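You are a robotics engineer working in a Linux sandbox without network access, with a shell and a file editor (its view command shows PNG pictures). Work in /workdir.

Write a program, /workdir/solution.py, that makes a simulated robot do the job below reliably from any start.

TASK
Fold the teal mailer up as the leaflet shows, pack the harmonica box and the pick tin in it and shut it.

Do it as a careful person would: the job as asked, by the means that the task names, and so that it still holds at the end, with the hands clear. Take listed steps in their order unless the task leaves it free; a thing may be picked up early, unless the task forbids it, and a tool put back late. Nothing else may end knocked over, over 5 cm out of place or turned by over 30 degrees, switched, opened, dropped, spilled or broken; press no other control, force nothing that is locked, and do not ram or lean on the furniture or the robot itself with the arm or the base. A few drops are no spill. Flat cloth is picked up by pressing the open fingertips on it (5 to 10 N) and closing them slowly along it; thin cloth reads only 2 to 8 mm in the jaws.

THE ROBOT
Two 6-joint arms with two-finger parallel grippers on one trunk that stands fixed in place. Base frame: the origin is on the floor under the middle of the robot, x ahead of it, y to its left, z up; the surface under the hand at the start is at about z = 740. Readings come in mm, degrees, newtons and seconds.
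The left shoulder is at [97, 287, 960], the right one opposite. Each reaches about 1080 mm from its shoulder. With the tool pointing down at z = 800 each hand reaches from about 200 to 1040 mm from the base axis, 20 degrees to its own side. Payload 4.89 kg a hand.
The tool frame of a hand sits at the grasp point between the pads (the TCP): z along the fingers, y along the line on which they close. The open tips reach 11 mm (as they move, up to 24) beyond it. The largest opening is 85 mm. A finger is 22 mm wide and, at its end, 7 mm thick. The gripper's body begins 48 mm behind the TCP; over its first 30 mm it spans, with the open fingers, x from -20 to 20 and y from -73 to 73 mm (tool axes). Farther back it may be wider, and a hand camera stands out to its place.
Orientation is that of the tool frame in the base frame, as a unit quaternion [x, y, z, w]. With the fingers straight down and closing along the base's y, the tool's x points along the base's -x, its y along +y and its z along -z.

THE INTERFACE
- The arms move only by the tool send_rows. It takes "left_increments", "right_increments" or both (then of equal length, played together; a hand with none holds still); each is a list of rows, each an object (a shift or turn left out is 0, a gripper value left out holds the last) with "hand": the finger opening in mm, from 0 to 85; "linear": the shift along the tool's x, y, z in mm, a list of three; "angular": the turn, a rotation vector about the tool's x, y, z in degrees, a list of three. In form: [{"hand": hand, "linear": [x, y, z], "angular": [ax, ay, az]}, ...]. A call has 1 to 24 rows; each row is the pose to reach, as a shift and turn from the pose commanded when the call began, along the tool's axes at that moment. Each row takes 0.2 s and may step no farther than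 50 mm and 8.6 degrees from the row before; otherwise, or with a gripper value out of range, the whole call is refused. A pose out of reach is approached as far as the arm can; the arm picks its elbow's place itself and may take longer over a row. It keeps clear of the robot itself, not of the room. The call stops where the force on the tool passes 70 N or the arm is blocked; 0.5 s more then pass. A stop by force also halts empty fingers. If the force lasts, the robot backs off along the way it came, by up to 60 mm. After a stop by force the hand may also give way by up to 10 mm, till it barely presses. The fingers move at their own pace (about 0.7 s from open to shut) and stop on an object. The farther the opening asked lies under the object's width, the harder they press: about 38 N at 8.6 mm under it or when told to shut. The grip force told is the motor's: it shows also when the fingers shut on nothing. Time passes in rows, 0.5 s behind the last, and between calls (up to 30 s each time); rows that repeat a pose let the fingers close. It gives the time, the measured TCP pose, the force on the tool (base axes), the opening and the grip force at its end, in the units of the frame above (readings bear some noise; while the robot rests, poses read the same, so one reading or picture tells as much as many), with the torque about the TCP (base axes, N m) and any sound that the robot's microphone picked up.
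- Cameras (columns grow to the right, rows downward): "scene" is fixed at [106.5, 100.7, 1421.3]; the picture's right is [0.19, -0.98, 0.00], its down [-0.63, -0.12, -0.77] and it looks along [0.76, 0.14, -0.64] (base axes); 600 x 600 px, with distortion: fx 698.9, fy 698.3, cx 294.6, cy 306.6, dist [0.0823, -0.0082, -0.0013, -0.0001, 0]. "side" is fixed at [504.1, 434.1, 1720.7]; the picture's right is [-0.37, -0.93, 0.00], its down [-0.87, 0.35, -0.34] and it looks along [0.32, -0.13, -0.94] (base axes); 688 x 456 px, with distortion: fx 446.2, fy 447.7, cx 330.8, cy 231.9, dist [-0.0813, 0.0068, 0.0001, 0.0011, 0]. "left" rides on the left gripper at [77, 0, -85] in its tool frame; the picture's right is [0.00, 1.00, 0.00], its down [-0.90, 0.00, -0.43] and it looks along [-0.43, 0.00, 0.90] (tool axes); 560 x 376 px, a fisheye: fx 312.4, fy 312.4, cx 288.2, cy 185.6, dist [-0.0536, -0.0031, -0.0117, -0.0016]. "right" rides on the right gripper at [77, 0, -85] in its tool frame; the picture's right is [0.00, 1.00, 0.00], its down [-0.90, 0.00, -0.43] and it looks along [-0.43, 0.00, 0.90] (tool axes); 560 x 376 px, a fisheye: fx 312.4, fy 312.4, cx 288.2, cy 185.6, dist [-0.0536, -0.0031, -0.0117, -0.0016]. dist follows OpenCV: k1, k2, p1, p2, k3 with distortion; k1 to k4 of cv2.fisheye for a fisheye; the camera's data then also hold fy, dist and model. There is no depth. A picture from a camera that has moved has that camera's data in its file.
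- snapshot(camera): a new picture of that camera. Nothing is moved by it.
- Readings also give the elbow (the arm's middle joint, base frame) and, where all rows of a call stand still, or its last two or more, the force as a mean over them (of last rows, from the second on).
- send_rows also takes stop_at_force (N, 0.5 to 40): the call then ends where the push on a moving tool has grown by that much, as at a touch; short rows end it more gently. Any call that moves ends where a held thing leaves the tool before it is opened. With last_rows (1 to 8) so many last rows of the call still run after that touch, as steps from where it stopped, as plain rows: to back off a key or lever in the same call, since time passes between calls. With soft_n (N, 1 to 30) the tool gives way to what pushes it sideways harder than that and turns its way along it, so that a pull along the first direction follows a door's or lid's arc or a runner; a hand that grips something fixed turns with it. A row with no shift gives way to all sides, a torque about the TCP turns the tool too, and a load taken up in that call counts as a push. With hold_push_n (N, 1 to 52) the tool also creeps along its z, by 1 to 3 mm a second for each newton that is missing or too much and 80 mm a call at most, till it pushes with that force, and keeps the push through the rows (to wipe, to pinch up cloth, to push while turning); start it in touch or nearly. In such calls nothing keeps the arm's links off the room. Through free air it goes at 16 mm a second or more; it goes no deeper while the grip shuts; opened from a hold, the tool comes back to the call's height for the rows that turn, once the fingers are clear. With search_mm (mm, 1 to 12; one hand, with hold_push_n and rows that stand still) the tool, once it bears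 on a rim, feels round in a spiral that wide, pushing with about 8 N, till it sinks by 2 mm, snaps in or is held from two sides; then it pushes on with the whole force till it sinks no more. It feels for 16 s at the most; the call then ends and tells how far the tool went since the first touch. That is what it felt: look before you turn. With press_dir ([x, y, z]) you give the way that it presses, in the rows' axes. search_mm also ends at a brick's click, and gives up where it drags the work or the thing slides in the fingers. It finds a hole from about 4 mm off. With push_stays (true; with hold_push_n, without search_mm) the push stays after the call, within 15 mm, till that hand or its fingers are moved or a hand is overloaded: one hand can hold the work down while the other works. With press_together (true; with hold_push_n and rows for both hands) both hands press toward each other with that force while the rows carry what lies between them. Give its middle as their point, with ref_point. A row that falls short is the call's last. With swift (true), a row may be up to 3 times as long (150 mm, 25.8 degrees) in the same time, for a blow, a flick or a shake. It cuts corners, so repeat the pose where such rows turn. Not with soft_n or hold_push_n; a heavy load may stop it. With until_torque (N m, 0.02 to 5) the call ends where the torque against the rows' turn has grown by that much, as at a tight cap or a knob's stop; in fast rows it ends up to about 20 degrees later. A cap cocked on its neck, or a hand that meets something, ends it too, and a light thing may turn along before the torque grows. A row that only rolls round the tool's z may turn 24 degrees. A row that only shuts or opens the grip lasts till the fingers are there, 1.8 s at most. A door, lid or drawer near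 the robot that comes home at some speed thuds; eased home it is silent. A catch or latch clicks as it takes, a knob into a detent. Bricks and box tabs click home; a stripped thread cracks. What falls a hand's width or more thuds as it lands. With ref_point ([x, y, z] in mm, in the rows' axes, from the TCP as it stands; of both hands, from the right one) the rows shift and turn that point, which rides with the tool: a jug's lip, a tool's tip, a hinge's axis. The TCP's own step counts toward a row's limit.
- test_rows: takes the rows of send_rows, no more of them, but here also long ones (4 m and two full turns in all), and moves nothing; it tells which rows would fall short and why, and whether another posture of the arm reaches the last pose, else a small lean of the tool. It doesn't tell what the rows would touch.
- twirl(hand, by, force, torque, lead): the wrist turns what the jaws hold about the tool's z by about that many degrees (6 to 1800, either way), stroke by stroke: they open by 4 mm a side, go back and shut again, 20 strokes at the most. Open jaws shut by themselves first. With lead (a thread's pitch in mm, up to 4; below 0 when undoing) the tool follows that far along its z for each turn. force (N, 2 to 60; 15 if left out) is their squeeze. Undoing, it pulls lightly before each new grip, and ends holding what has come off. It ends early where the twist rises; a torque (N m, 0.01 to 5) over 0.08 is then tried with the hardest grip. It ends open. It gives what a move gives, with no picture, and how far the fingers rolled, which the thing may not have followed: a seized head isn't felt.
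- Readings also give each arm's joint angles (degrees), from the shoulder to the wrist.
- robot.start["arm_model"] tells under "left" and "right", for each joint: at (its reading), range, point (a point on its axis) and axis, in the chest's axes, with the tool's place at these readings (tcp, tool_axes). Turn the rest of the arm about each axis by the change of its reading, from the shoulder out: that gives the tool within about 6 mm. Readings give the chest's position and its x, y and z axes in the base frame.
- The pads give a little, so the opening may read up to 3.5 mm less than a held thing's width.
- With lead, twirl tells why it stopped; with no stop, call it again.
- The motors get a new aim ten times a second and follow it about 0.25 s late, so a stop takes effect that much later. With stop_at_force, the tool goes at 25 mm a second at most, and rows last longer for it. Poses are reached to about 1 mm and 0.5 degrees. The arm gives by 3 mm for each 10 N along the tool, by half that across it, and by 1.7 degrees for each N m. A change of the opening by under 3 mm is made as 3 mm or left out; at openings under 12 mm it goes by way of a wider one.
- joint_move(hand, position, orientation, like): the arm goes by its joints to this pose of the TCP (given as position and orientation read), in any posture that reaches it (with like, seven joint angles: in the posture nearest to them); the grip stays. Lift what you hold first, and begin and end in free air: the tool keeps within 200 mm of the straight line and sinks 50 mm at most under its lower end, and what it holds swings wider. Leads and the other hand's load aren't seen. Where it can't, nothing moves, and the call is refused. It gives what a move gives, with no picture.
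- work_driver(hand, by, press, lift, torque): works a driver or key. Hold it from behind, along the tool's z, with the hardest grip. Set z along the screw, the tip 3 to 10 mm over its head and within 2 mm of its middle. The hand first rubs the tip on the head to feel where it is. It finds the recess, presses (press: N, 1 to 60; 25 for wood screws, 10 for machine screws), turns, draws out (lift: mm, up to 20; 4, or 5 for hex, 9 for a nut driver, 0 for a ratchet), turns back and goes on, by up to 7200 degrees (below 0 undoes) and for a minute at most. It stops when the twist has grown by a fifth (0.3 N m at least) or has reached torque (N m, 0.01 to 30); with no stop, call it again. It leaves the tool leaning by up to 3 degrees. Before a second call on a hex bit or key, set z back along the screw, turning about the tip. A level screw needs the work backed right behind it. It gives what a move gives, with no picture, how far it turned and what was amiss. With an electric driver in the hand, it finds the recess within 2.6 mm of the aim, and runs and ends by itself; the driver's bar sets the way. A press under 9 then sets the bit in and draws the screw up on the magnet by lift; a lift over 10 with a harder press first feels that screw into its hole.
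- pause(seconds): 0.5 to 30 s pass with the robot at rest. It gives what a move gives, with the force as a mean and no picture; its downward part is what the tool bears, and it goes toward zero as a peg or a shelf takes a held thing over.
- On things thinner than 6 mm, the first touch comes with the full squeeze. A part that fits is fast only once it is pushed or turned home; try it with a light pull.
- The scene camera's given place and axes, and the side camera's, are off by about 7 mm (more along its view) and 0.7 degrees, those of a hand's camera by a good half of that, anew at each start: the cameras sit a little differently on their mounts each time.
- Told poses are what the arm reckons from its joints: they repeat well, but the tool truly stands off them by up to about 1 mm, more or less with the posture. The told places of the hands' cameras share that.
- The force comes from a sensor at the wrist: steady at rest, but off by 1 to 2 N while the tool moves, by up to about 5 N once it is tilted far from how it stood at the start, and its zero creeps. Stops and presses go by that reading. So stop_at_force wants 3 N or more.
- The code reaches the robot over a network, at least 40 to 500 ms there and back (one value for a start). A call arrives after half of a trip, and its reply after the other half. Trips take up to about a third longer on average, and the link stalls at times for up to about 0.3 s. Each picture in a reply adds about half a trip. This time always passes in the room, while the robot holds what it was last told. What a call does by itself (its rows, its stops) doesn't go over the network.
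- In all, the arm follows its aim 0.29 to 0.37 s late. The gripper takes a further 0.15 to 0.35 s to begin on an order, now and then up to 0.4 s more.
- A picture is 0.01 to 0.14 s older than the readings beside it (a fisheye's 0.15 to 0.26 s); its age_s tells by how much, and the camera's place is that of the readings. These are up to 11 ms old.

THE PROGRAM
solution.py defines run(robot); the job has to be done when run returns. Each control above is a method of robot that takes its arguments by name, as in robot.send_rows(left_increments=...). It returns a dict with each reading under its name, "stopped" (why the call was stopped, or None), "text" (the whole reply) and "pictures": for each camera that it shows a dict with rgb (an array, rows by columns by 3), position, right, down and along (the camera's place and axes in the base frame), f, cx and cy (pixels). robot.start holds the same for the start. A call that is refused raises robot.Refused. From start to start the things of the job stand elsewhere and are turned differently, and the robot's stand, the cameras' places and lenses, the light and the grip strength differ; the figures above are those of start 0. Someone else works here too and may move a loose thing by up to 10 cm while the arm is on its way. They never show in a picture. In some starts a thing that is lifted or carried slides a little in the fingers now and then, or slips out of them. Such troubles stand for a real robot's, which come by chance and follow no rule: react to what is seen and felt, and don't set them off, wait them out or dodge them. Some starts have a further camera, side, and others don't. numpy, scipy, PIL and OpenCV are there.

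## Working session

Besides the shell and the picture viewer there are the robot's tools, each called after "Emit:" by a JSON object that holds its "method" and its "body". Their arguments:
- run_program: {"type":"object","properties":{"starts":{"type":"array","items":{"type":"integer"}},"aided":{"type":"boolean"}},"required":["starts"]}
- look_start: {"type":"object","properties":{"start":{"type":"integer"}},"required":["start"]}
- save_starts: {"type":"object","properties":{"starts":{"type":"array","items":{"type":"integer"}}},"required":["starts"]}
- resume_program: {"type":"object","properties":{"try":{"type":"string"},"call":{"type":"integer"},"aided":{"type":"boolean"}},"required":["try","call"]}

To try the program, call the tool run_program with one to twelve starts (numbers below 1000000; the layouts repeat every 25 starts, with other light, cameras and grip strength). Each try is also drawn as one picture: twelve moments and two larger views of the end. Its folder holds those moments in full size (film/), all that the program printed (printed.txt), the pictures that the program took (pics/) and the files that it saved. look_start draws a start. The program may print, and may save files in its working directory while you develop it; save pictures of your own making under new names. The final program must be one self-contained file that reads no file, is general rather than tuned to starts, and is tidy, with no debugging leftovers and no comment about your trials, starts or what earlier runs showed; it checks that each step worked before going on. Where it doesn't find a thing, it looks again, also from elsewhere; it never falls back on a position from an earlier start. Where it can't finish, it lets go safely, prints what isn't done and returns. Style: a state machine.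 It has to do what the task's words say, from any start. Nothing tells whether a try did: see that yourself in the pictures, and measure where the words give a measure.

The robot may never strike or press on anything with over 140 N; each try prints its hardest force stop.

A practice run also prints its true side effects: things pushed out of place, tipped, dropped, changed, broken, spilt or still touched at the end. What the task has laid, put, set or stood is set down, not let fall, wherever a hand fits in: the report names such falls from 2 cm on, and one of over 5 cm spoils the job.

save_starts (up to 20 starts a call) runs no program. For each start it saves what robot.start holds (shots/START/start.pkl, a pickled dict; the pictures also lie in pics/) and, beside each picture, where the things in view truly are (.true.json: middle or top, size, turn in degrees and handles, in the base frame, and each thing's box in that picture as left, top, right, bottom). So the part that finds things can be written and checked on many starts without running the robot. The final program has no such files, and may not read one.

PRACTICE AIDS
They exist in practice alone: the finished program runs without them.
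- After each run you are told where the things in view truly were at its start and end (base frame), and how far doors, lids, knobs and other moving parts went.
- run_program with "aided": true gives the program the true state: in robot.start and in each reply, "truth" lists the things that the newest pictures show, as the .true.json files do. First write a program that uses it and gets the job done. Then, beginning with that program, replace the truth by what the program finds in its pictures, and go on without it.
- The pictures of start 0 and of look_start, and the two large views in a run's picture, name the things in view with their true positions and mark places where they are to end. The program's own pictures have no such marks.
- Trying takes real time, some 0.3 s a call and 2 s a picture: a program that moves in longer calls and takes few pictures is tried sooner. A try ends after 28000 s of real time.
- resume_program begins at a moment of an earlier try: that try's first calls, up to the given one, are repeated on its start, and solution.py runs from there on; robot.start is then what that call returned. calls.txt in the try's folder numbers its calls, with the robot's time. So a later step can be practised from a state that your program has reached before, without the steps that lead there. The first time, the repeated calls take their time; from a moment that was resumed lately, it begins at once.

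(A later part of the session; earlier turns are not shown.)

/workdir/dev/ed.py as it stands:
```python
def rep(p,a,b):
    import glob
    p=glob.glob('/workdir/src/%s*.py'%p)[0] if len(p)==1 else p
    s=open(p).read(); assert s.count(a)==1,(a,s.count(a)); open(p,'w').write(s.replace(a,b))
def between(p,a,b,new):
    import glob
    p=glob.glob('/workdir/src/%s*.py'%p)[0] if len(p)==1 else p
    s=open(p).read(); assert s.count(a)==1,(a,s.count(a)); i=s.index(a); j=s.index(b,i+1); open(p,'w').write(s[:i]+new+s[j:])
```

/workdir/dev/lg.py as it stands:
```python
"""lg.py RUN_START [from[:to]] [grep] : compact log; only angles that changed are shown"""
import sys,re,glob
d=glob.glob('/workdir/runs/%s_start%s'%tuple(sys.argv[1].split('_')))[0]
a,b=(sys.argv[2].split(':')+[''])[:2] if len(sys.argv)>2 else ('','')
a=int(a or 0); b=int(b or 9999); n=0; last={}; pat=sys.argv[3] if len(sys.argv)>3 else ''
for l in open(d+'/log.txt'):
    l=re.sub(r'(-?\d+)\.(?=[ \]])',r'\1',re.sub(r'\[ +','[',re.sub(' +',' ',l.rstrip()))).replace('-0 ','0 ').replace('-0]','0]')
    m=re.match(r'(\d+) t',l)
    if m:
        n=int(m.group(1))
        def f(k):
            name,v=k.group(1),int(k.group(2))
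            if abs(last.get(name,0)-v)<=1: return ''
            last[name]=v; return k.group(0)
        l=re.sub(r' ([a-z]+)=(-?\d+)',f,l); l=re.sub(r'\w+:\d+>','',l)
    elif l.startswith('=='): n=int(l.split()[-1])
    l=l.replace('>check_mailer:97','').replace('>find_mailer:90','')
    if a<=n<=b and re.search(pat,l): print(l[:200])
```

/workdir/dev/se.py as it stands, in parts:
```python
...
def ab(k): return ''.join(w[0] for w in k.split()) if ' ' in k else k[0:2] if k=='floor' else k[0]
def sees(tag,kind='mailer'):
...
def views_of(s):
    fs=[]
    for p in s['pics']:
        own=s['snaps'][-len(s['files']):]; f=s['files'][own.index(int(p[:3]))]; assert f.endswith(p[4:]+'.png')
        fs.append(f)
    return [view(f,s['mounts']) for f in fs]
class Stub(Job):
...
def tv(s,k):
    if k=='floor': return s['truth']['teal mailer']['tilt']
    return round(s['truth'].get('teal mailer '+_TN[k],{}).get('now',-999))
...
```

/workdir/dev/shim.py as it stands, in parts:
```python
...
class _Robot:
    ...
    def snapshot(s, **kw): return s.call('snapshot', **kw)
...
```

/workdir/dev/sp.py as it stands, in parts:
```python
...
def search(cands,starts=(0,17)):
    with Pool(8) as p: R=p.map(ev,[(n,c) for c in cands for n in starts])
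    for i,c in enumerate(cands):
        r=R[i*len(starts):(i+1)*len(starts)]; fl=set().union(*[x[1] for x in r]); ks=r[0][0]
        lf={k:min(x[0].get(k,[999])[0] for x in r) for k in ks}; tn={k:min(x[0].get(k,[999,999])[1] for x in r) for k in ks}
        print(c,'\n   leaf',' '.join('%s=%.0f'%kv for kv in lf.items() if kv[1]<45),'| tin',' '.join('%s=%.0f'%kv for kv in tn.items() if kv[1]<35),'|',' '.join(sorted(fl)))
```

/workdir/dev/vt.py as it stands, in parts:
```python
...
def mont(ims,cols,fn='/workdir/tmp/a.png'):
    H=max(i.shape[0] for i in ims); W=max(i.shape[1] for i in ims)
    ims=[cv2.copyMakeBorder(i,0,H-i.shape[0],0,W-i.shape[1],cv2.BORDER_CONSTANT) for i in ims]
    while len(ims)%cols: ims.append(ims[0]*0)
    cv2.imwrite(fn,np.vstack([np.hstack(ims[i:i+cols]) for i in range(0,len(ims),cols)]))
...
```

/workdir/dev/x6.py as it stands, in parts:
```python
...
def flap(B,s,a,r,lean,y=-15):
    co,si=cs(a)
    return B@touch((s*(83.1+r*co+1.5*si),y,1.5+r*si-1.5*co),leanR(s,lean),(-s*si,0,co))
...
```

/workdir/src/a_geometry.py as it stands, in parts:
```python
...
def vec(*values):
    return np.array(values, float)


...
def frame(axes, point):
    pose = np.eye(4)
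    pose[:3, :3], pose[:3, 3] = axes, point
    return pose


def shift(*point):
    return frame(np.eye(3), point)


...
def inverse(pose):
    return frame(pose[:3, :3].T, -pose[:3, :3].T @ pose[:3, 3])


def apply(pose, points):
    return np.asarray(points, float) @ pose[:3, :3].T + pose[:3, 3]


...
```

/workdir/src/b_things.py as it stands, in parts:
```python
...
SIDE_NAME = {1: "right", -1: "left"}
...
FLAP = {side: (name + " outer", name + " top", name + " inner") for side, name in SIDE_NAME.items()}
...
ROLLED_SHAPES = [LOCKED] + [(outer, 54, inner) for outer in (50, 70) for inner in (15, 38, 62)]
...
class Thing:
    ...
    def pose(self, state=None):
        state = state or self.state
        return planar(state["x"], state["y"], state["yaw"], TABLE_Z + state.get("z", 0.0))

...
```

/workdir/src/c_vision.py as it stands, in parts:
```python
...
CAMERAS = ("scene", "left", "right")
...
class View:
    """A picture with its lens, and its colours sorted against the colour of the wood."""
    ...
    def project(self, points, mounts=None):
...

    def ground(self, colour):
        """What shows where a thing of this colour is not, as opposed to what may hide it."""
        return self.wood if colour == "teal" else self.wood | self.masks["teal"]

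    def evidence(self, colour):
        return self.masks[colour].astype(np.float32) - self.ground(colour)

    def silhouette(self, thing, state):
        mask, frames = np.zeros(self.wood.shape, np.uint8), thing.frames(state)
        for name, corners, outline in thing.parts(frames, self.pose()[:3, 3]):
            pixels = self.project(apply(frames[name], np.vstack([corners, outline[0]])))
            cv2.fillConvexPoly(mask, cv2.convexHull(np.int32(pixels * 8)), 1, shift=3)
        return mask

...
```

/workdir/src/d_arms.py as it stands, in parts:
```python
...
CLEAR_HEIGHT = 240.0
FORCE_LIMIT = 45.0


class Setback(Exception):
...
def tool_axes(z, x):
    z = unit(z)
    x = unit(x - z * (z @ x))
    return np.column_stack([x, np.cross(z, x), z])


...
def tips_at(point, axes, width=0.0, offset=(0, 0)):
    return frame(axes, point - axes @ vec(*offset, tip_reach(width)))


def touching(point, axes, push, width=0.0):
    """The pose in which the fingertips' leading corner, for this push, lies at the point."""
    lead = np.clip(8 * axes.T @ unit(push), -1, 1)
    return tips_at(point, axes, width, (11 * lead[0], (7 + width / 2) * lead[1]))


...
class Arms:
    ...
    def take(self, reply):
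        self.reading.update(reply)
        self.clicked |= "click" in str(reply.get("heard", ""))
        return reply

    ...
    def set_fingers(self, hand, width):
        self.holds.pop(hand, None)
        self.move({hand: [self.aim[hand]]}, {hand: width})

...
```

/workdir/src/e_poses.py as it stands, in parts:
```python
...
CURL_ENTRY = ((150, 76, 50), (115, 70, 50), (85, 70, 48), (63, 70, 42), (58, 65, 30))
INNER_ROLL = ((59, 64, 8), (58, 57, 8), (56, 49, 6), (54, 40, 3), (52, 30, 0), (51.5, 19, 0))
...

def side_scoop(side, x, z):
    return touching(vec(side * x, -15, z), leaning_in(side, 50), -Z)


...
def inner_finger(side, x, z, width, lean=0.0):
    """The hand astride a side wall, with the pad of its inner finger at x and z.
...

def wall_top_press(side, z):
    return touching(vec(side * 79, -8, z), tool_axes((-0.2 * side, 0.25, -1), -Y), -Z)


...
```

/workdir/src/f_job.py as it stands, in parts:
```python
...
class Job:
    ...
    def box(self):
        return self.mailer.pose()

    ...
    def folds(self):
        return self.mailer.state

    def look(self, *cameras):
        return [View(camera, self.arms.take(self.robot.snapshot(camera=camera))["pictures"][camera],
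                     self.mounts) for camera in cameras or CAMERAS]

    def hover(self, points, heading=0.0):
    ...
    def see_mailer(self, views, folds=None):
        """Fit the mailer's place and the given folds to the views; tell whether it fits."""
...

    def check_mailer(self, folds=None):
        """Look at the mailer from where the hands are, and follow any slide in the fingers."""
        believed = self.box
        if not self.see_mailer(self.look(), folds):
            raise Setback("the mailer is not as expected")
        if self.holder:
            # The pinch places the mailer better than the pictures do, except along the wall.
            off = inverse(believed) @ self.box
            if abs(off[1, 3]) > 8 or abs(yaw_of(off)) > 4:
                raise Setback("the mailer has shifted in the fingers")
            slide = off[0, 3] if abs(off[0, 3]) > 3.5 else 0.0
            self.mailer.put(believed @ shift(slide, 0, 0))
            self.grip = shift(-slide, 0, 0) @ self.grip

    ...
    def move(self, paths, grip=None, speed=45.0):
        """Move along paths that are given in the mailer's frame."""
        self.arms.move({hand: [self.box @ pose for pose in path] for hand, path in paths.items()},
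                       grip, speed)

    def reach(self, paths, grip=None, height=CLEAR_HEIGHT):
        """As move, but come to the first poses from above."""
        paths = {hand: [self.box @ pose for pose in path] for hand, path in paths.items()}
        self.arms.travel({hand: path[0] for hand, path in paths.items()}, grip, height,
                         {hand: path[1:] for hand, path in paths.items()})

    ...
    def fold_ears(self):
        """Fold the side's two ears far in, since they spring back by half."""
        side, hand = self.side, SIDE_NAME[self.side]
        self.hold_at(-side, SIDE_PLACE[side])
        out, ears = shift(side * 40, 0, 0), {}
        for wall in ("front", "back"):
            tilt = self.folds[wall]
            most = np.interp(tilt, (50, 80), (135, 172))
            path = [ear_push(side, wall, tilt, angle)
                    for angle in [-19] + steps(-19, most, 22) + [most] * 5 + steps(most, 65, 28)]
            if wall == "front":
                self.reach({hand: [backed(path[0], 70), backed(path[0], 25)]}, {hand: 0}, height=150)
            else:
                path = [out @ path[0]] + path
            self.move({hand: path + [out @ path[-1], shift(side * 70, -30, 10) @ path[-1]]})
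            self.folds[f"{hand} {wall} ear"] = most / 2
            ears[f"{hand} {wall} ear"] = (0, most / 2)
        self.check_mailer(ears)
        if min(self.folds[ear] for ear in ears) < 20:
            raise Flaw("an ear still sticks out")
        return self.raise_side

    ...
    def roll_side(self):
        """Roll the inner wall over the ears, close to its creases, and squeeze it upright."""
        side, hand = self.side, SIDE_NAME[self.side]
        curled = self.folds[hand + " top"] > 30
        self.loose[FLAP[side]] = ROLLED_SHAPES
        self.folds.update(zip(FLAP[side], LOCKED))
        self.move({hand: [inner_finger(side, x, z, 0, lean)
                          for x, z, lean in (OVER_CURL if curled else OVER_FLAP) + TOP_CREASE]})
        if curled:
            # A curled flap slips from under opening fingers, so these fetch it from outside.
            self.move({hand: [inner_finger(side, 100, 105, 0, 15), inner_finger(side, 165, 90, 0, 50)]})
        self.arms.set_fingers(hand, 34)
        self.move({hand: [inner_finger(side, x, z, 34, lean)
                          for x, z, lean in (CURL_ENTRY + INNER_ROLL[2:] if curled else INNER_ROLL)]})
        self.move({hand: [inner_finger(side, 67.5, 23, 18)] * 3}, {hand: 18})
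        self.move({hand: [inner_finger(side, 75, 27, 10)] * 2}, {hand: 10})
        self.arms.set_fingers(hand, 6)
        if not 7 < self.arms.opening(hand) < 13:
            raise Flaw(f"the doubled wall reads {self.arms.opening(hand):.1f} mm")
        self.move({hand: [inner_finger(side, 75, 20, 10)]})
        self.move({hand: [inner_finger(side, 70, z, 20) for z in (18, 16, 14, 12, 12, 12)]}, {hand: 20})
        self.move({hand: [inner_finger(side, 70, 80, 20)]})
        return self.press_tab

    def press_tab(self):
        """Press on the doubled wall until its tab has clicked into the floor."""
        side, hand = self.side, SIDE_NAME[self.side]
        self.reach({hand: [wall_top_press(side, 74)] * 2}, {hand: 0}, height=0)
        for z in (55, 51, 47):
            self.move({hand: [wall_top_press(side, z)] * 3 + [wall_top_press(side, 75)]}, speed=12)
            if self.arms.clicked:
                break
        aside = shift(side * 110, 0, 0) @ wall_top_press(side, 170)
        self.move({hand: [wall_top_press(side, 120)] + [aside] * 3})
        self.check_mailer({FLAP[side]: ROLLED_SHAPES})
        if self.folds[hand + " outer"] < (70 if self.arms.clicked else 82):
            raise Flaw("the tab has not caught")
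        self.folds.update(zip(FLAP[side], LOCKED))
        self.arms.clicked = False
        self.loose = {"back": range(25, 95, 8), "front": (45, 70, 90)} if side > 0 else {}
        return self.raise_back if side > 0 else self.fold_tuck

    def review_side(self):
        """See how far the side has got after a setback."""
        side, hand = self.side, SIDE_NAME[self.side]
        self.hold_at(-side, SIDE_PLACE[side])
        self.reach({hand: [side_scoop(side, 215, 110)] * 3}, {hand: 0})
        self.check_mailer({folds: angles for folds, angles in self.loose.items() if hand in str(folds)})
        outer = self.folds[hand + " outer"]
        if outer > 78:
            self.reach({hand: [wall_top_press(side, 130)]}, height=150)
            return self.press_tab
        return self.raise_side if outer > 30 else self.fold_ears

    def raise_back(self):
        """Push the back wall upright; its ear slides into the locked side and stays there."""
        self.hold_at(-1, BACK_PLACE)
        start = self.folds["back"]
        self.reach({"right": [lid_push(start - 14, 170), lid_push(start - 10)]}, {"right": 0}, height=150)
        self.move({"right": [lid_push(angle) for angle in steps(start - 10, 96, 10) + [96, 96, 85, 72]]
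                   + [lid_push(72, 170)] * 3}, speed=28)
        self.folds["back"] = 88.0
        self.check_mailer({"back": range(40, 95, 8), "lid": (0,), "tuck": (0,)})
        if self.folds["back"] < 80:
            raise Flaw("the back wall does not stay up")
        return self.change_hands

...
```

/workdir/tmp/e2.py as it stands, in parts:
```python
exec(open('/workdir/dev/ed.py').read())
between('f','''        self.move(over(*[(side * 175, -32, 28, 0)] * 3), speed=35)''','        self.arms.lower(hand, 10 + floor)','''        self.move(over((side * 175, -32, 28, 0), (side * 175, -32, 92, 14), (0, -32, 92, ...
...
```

```bash
cd /workdir && cat > tmp/e3.py <<'E'
exec(open('/workdir/dev/ed.py').read())
between('f','''        self.arms.set_fingers(hand, 34)
''','''        self.move({hand: [inner_finger(side, 67.5''','''        width, points = (34, CURL_ENTRY + INNER_ROLL[2:]) if curled else (46, INNER_ROLL)
        self.arms.set_fingers(hand, width)
        self.move({hand: [inner_finger(side, x, z, width, lean) for x, z, lean in points]})
''')
between('f','''        self.reach({hand: [wall_top_press(side, 74)] * 2}''','''        self.check_mailer({FLAP[side]: ROLLED_SHAPES})''','''        self.reach({hand: [wall_top_press(side, 83.5, 74)] * 2}, {hand: 0}, height=0)
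        for depth in (55, 51, 47):
            self.move({hand: [wall_top_press(side, x, z) for x in (83.5, 81)
                              for z in (72, depth, depth, depth, 72)]}, speed=12)
            if self.arms.clicked:
                break
        self.move({hand: [wall_top_press(side, 80, 120)] + [wall_top_press(side, 190, 170)] * 3})
''')
rep('f','[wall_top_press(side, 130)]','[wall_top_press(side, 83.5, 130)]')
rep('e','''def wall_top_press(side, z):
    return touching(vec(side * 79, -8, z)''','''def wall_top_press(side, x, z):
    return touching(vec(side * x, -8, z)''')
rep('f','''    def check_mailer(self, folds=None):
        """Look at the mailer from where the hands are, and follow any slide in the fingers."""''','''    def check_mailer(self, folds=None, least_slide=3.0):
        """Look at the mailer from where the hands are, and follow any slide in the fingers."""''')
rep('f','abs(off[0, 3]) > 3.5 else','abs(off[0, 3]) > least_slide else')
rep('f','"lid": (0,), "tuck": (0,)})','"lid": (0,), "tuck": (0,)}, least_slide=10)')
E
python3 tmp/e3.py; cat > tmp/x2.py <<'E'
exec(open('/workdir/dev/se.py').read())
import collections
from multiprocessing import Pool
old_scan=scan
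def mk(k,margin):
    def new_scan(thing, views, folds, choices):
        before = [view.silhouette(thing, thing.state) for view in views]
        ev=[view.evidence(thing.colour) for view in views]
        def gain(choice):
            total=0
            for view, old, e in zip(views, before, ev):
                new = view.silhouette(thing, {**thing.state, **choice})
                for sign, part in ((1, new > old), (-1, old > new)):
                    total += sign * e[cv2.erode(np.uint8(part), np.ones((k, k), np.uint8)) > 0].sum()
            return total
        choices = [dict(zip(folds, np.array(choice, float, ndmin=1))) for choice in choices]
        gains = [gain(c) for c in choices]
        if max(gains) > margin: thing.state.update(choices[int(np.argmax(gains))])
    return new_scan
VAR={'old':old_scan,'e5':mk(5,20),'e7':mk(7,10)}
def job(tag):
    global scan
    out=[]
    for s in sees(tag):
        if not s['folds'] or 'teal mailer' not in s['truth']: continue
        V=views_of(s); keys=[f for g in s['folds'] for f in (g if isinstance(g,tuple) else (g,))]
        for name,f in VAR.items():
            scan=f; j=Stub(s['before']); ok=j.see_mailer(V,s['folds'])
            for k in keys:
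                t=tv(s,k)
                if t>-900 and not (k=='left back ear' and t==0): out.append((name,tag,s['pics'][0][:3],s['where'].split(':')[0],ab(k),round(j.folds[k]),t,ok))
    return out
if __name__=='__main__':
    tags=[d[14:17]+'_'+d.split('start')[1] for d in sorted(glob.glob('/workdir/runs/03[01]_start*')+glob.glob('/workdir/runs/025_start*'))]
    with Pool(2) as p: R=sum(p.map(job,tags),[])
    pickle.dump(R,open('/workdir/tmp/x2.pkl','wb'))
    for name in VAR:
        r=[x for x in R if x[0]==name]; e=np.array([abs(x[5]-x[6]) for x in r])
        print(name,len(r),'mean %.2f'%e.mean(),'>8:',(e>8).sum(),'>20:',(e>20).sum(),'notok',sum(not x[7] for x in r))
        print('  ',' '.join('%s:%s %s=%d/%d;'%(x[1],x[3][:9],x[4],x[5],x[6]) for x in r if abs(x[5]-x[6])>20))
E
time python3 tmp/x2.py
```

```text
old 730 mean 4.91 >8: 58 >20: 37 notok 0
   025_13:raise_sid lt=36/5; 025_13:review_si lbe=0/89; 025_13:review_si lo=60/89; 025_13:review_si lt=0/55; 025_13:review_si li=72/36; 025_13:raise_sid lt=84/55; 025_17:review_si rt=87/38; 025_17:review_si ri=97/61; 025_17:raise_sid rt=-3/38; 025_17:review_si rt=0/38; 025_17:review_si ri=100/66; 025_17:raise_sid rt=-5/38; 025_2:fold_ears lfe=86/0; 025_2:review_si lbe=0/89; 025_2:review_si lo=57/89; 025_2:review_si lt=1/54; 025_2:review_si li=87/36; 025_2:raise_sid lt=-1/54; 025_21:fold_ears lfe=86/0; 025_21:review_si lbe=0/84; 025_21:review_si lo=58/89; 025_21:review_si lt=0/52; 025_21:review_si li=95/61; 025_21:raise_sid lt=-1/52; 030_35:press_tab rt=59/84; 030_35:press_tab ri=63/96; 031_101:fold_ears lfe=86/0; 031_103:fold_ears lfe=86/0; 031_105:fold_ears lfe=86/0; 031_107:hold_at ro=93/0; 031_112:fold_ears lfe=86/0; 031_114:fold_ears lfe=86/0; 031_116:fold_ears lfe=-1/85; 031_116:fold_ears lfe=-2/89; 031_116:fold_ears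 lfe=-2/92; 031_116:fold_ears lfe=-2/94; 031_118:fold_ears lfe=86/0;
e5 730 mean 4.63 >8: 58 >20: 34 notok 0
   025_13:review_si lo=58/89; 025_13:review_si lt=3/55; 025_13:review_si li=101/36; 025_13:raise_sid lt=84/55; 025_17:review_si rbe=86/62; 025_17:review_si rt=87/38; 025_17:review_si ri=97/61; 025_17:raise_sid rt=87/38; 025_17:review_si rbe=85/62; 025_17:review_si rt=79/38; 025_17:review_si ri=100/66; 025_17:raise_sid rt=-5/38; 025_2:fold_ears lfe=86/0; 025_2:review_si lo=55/89; 025_2:review_si lt=-4/54; 025_2:review_si li=96/36; 025_2:raise_sid lt=1/54; 025_21:fold_ears lfe=86/0; 025_21:review_si lbe=0/84; 025_21:review_si lo=58/89; 025_21:review_si lt=0/52; 025_21:review_si li=98/61; 025_21:raise_sid lt=-1/52; 030_17:press_tab ri=38/63; 031_101:fold_ears lfe=86/0; 031_103:fold_ears lfe=86/0; 031_105:fold_ears lfe=86/0; 031_107:hold_at ro=93/0; 031_112:fold_ears lfe=86/0; 031_114:fold_ears lfe=86/0; 031_116:fold_ears lfe=-1/85; 031_116:fold_ears lfe=-2/89; 031_116:fold_ears lfe=-2/92; 031_118:fold_ears lfe=86/0;
e7 730 mean 4.38 >8: 56 >20: 31 notok 0
   025_13:review_si lo=58/89; 025_13:review_si lt=3/55; 025_13:review_si li=101/36; 025_17:review_si rbe=86/62; 025_17:review_si rt=87/38; 025_17:review_si ri=97/61; 025_17:raise_sid rt=87/38; 025_17:review_si rbe=85/62; 025_17:review_si rt=79/38; 025_17:review_si ri=100/66; 025_17:raise_sid rt=-5/38; 025_2:fold_ears lfe=86/0; 025_2:review_si lo=55/89; 025_2:review_si lt=-4/54; 025_2:review_si li=96/36; 025_2:raise_sid lt=1/54; 025_21:fold_ears lfe=86/0; 025_21:review_si lbe=0/84; 025_21:review_si lo=58/89; 025_21:review_si lt=0/52; 025_21:review_si li=98/61; 025_21:raise_sid lt=-1/52; 030_17:press_tab ri=38/63; 031_101:fold_ears lfe=86/0; 031_103:fold_ears lfe=86/0; 031_105:fold_ears lfe=86/0; 031_107:hold_at ro=93/0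; 031_112:fold_ears lfe=86/0; 031_114:fold_ears lfe=86/0; 031_116:fold_ears lfe=-2/89; 031_118:fold_ears lfe=86/0;
real	1m47.871s
user	3m23.562s
sys	0m1.244s
```

```bash
cd /workdir && cat > tmp/x3.py <<'E'
exec(open('/workdir/dev/se.py').read())
s=[s for s in sees('031_116') if s['pics'][0][:3]=='112'][0]; V=views_of(s); j=Stub(s['before']); ims=[]
for v in V:
    a=v.silhouette(j.mailer,{**j.folds,'left front ear':86.}); b=v.silhouette(j.mailer,{**j.folds,'left front ear':0.}); e=v.evidence('teal')
    print(v.camera,'added',(b>a).sum(),e[b>a].sum(),'removed',(a>b).sum(),e[a>b].sum())
    im=np.ascontiguousarray(v.lens['rgb'][...,::-1]).copy(); im[(b>a)&(e>0)]=(0,255,0); im[(b>a)&(e<0)]=(0,0,255); im[(a>b)&(e<0)]=(255,0,255); im[(a>b)&(e>0)]=(255,255,0)
    if v.camera!='scene': ims.append(im)
mont(ims,2)
E
python3 tmp/x3.py
```

```text
scene added 2 0.0 removed 0 0.0
left added 7 7.0 removed 0 0.0
right added 0 0.0 removed 1187 -111.0
```

View /workdir/tmp/a.png

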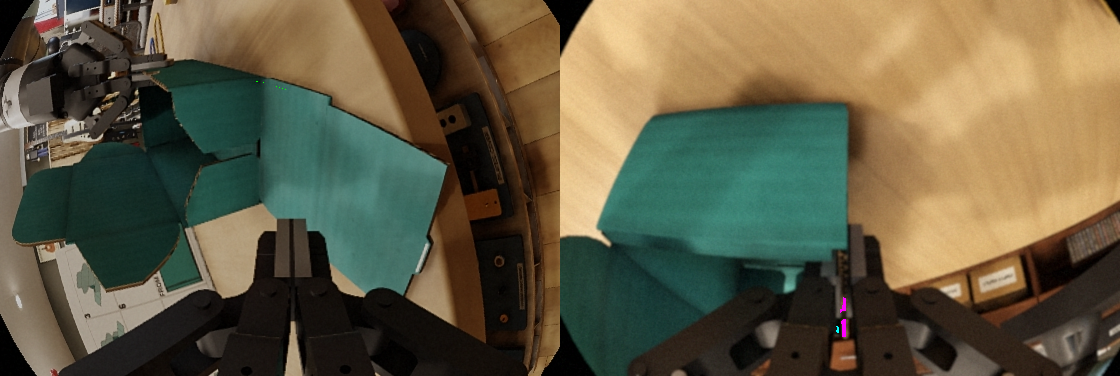

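```bash
cd /workdir && cat > tmp/e4.py <<'E'
exec(open('/workdir/dev/ed.py').read())
rep('c','''    def ground(self, colour):''','''    def hide(self, points):
        """Take nothing for wood within the outline of these points."""
        outline = cv2.convexHull(np.int32(self.project(points)))
        self.wood &= cv2.fillConvexPoly(np.zeros(self.wood.shape, np.uint8), outline, 1) == 0

    def ground(self, colour):''')
rep('f','''        return [View(camera, self.arms.take(self.robot.snapshot(camera=camera))["pictures"][camera],
                     self.mounts) for camera in cameras or CAMERAS]
''','''        views = []
        for camera in cameras or CAMERAS:
            picture = self.arms.take(self.robot.snapshot(camera=camera))["pictures"][camera]
            views.append(View(camera, picture, self.mounts))
            if camera == self.holder:  # the card's cut edge between the jaws is as brown as wood
                views[-1].hide(apply(self.arms.pose(camera), JAWS))
        return views
''')
rep('d','FORCE_LIMIT = 45.0\n','FORCE_LIMIT = 45.0\nJAWS = [(x, y, z) for x in (-11, 11) for y in (-9, 9) for z in (-55, 26)]\n')
rep('e','''def side_scoop(''','''def ear_view(side):
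    """From here the camera sees an ear that sticks out against the table, beside the side flap."""
    return tips_at(vec(side * 170, 40, 105), tool_axes((-side * 0.58, -0.32, -0.75), -Y))


def side_scoop(''')
rep('f','''            self.move({hand: path + [out @ path[-1], shift(side * 70, -30, 10) @ path[-1]]})
''','''            clear = [shift(side * 70, -30, 10) @ path[-1]] if wall == "front" else [ear_view(side)] * 3
            self.move({hand: path + [out @ path[-1]] + clear})
''')
E
python3 tmp/e4.py; cat > tmp/x3.py <<'E'
exec(open('/workdir/dev/se.py').read())
ims=[]
for side,k in ((1,0),(-1,1)):
    s=[s for s in sees('031_116') if s['where'].startswith('fold_ears')][k]; V=views_of(s); j=Stub(s['before']); h=SIDE_NAME[side]
    v=[v for v in V if v.camera==h][0]
    v.told=j.box@ear_view(side)@frame(np.column_stack([(0,1,0),(-.9,0,-.43),(-.43,0,.9)]),(77,0,-85))
    a=v.silhouette(j.mailer,j.folds); im=np.dstack([a*120]*3)
    for w in ('front','back'):
        b=v.silhouette(j.mailer,{**j.folds,f'{h} {w} ear':0.}); print(h,w,(b>a).sum()); im[b>a]=(0,255,0)
    ims.append(im)
hv=V[2]; pose=hv.told@inverse(frame(np.column_stack([(0,1,0),(-.9,0,-.43),(-.43,0,.9)]),(77,0,-85)))
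im=np.ascontiguousarray(hv.lens['rgb'][...,::-1]); cv2.polylines(im,[cv2.convexHull(np.int32(hv.project(apply(pose,JAWS))))],True,(0,0,255)); hv.hide(apply(pose,JAWS)); ims.append(im)
j=Stub(s['before']); print(j.see_mailer(V,s['folds']),j.folds['left front ear'])
mont([cv2.resize(i,None,fx=.7,fy=.7) for i in ims],3)
E
python3 tmp/x3.py; cat > tmp/t.py <<'E'
import sys; sys.path.insert(0,'/workdir/dev')
from sp import *
if __name__=='__main__': search([{}],(0,12,17,9))
E
python3 tmp/t.py; python3 dev/mk.py 0,17 | tail
```

```text
right front 370
right back 2184
left front 530
left back 590
False 86.0
{} 
   leaf  | tin  | fold_earsR:lJUMP21@213 raise_sideR:rJUMP20@113
The mailer is packed and shut.
start 0 edge 213 clock 334 calls 125
The mailer is packed and shut.
start 17 edge 113 clock 347 calls 128
```

View /workdir/tmp/a.png

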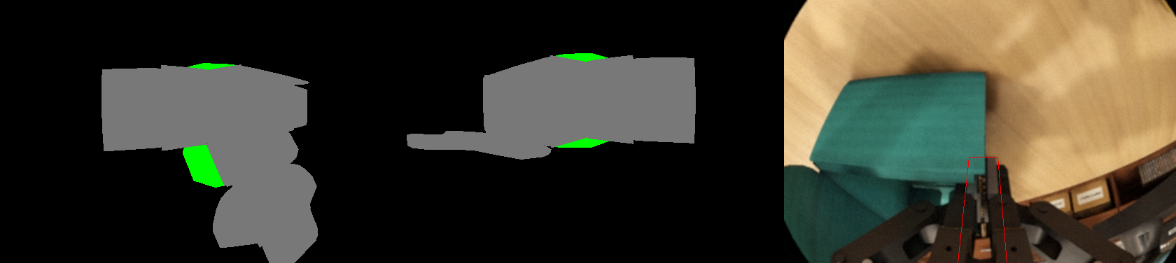

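```bash
cd /workdir && for d in runs/03[01]_start*; do awk -v d=${d#runs/} '/== fold_wings/{exit} /^[0-9]+ t/ && match($0,/ [lr]w=-?[0-9]+/){s=substr($0,RSTART,RLENGTH); if(s!=p){print d,$1,$3,s; p=s}}' $d/log.txt; done | head; python3 dev/lg.py 031_116 128:138 | cut -c1-140 | grep -v see; grep -c "left lid wing" runs/031_start116/log.txt
```

```text
031_start116 138 let_go:201  lw=36
129 t269 let_go:201 box[-1 -1 2] y0 t1 L[-1 -2 2] R[0 0 1] w0.0/2.7
== fold_ears side -1 call 129
130 t272 fold_ears:362 box[-1 -1 2] y0 t1 L[-1 -2 2] R[-1 -1 0] w0.0/2.7
131 t277 fold_ears:365 box[-1 -1 2] y0 t1 L[-1 -2 2] R[-1 0 0] w0.0/2.7 lfe=94
132 t283 fold_ears:365 box[-2 -1 2] y0 t1 L[0 -2 2] R[-1 0 1] w0.0/2.7
!! SETBACK an ear still sticks out
136 t286 let_go:194 box[-1 -1 1] y0 t0 L[0 -2 2] R[0 0 1] w0.0/22.7
137 t289 let_go:201 box[-1 -1 1] y0 t0 L[-1 -2 2] R[0 0 1] w0.0/22.7
138 t291 let_go:201 box[-1 -1 1] y0 t0 L[-1 -2 2] R[-1 0 0] w0.0/22.7 lw=36
0
```

```bash
cd /workdir && ls && wc -l src/*.py
```

```text
dev
pics
runs
shots
solution.py
src
start0
tmp
   85 src/a_geometry.py
  131 src/b_things.py
  227 src/c_vision.py
  176 src/d_arms.py
  126 src/e_poses.py
  624 src/f_job.py
 1369 total
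```

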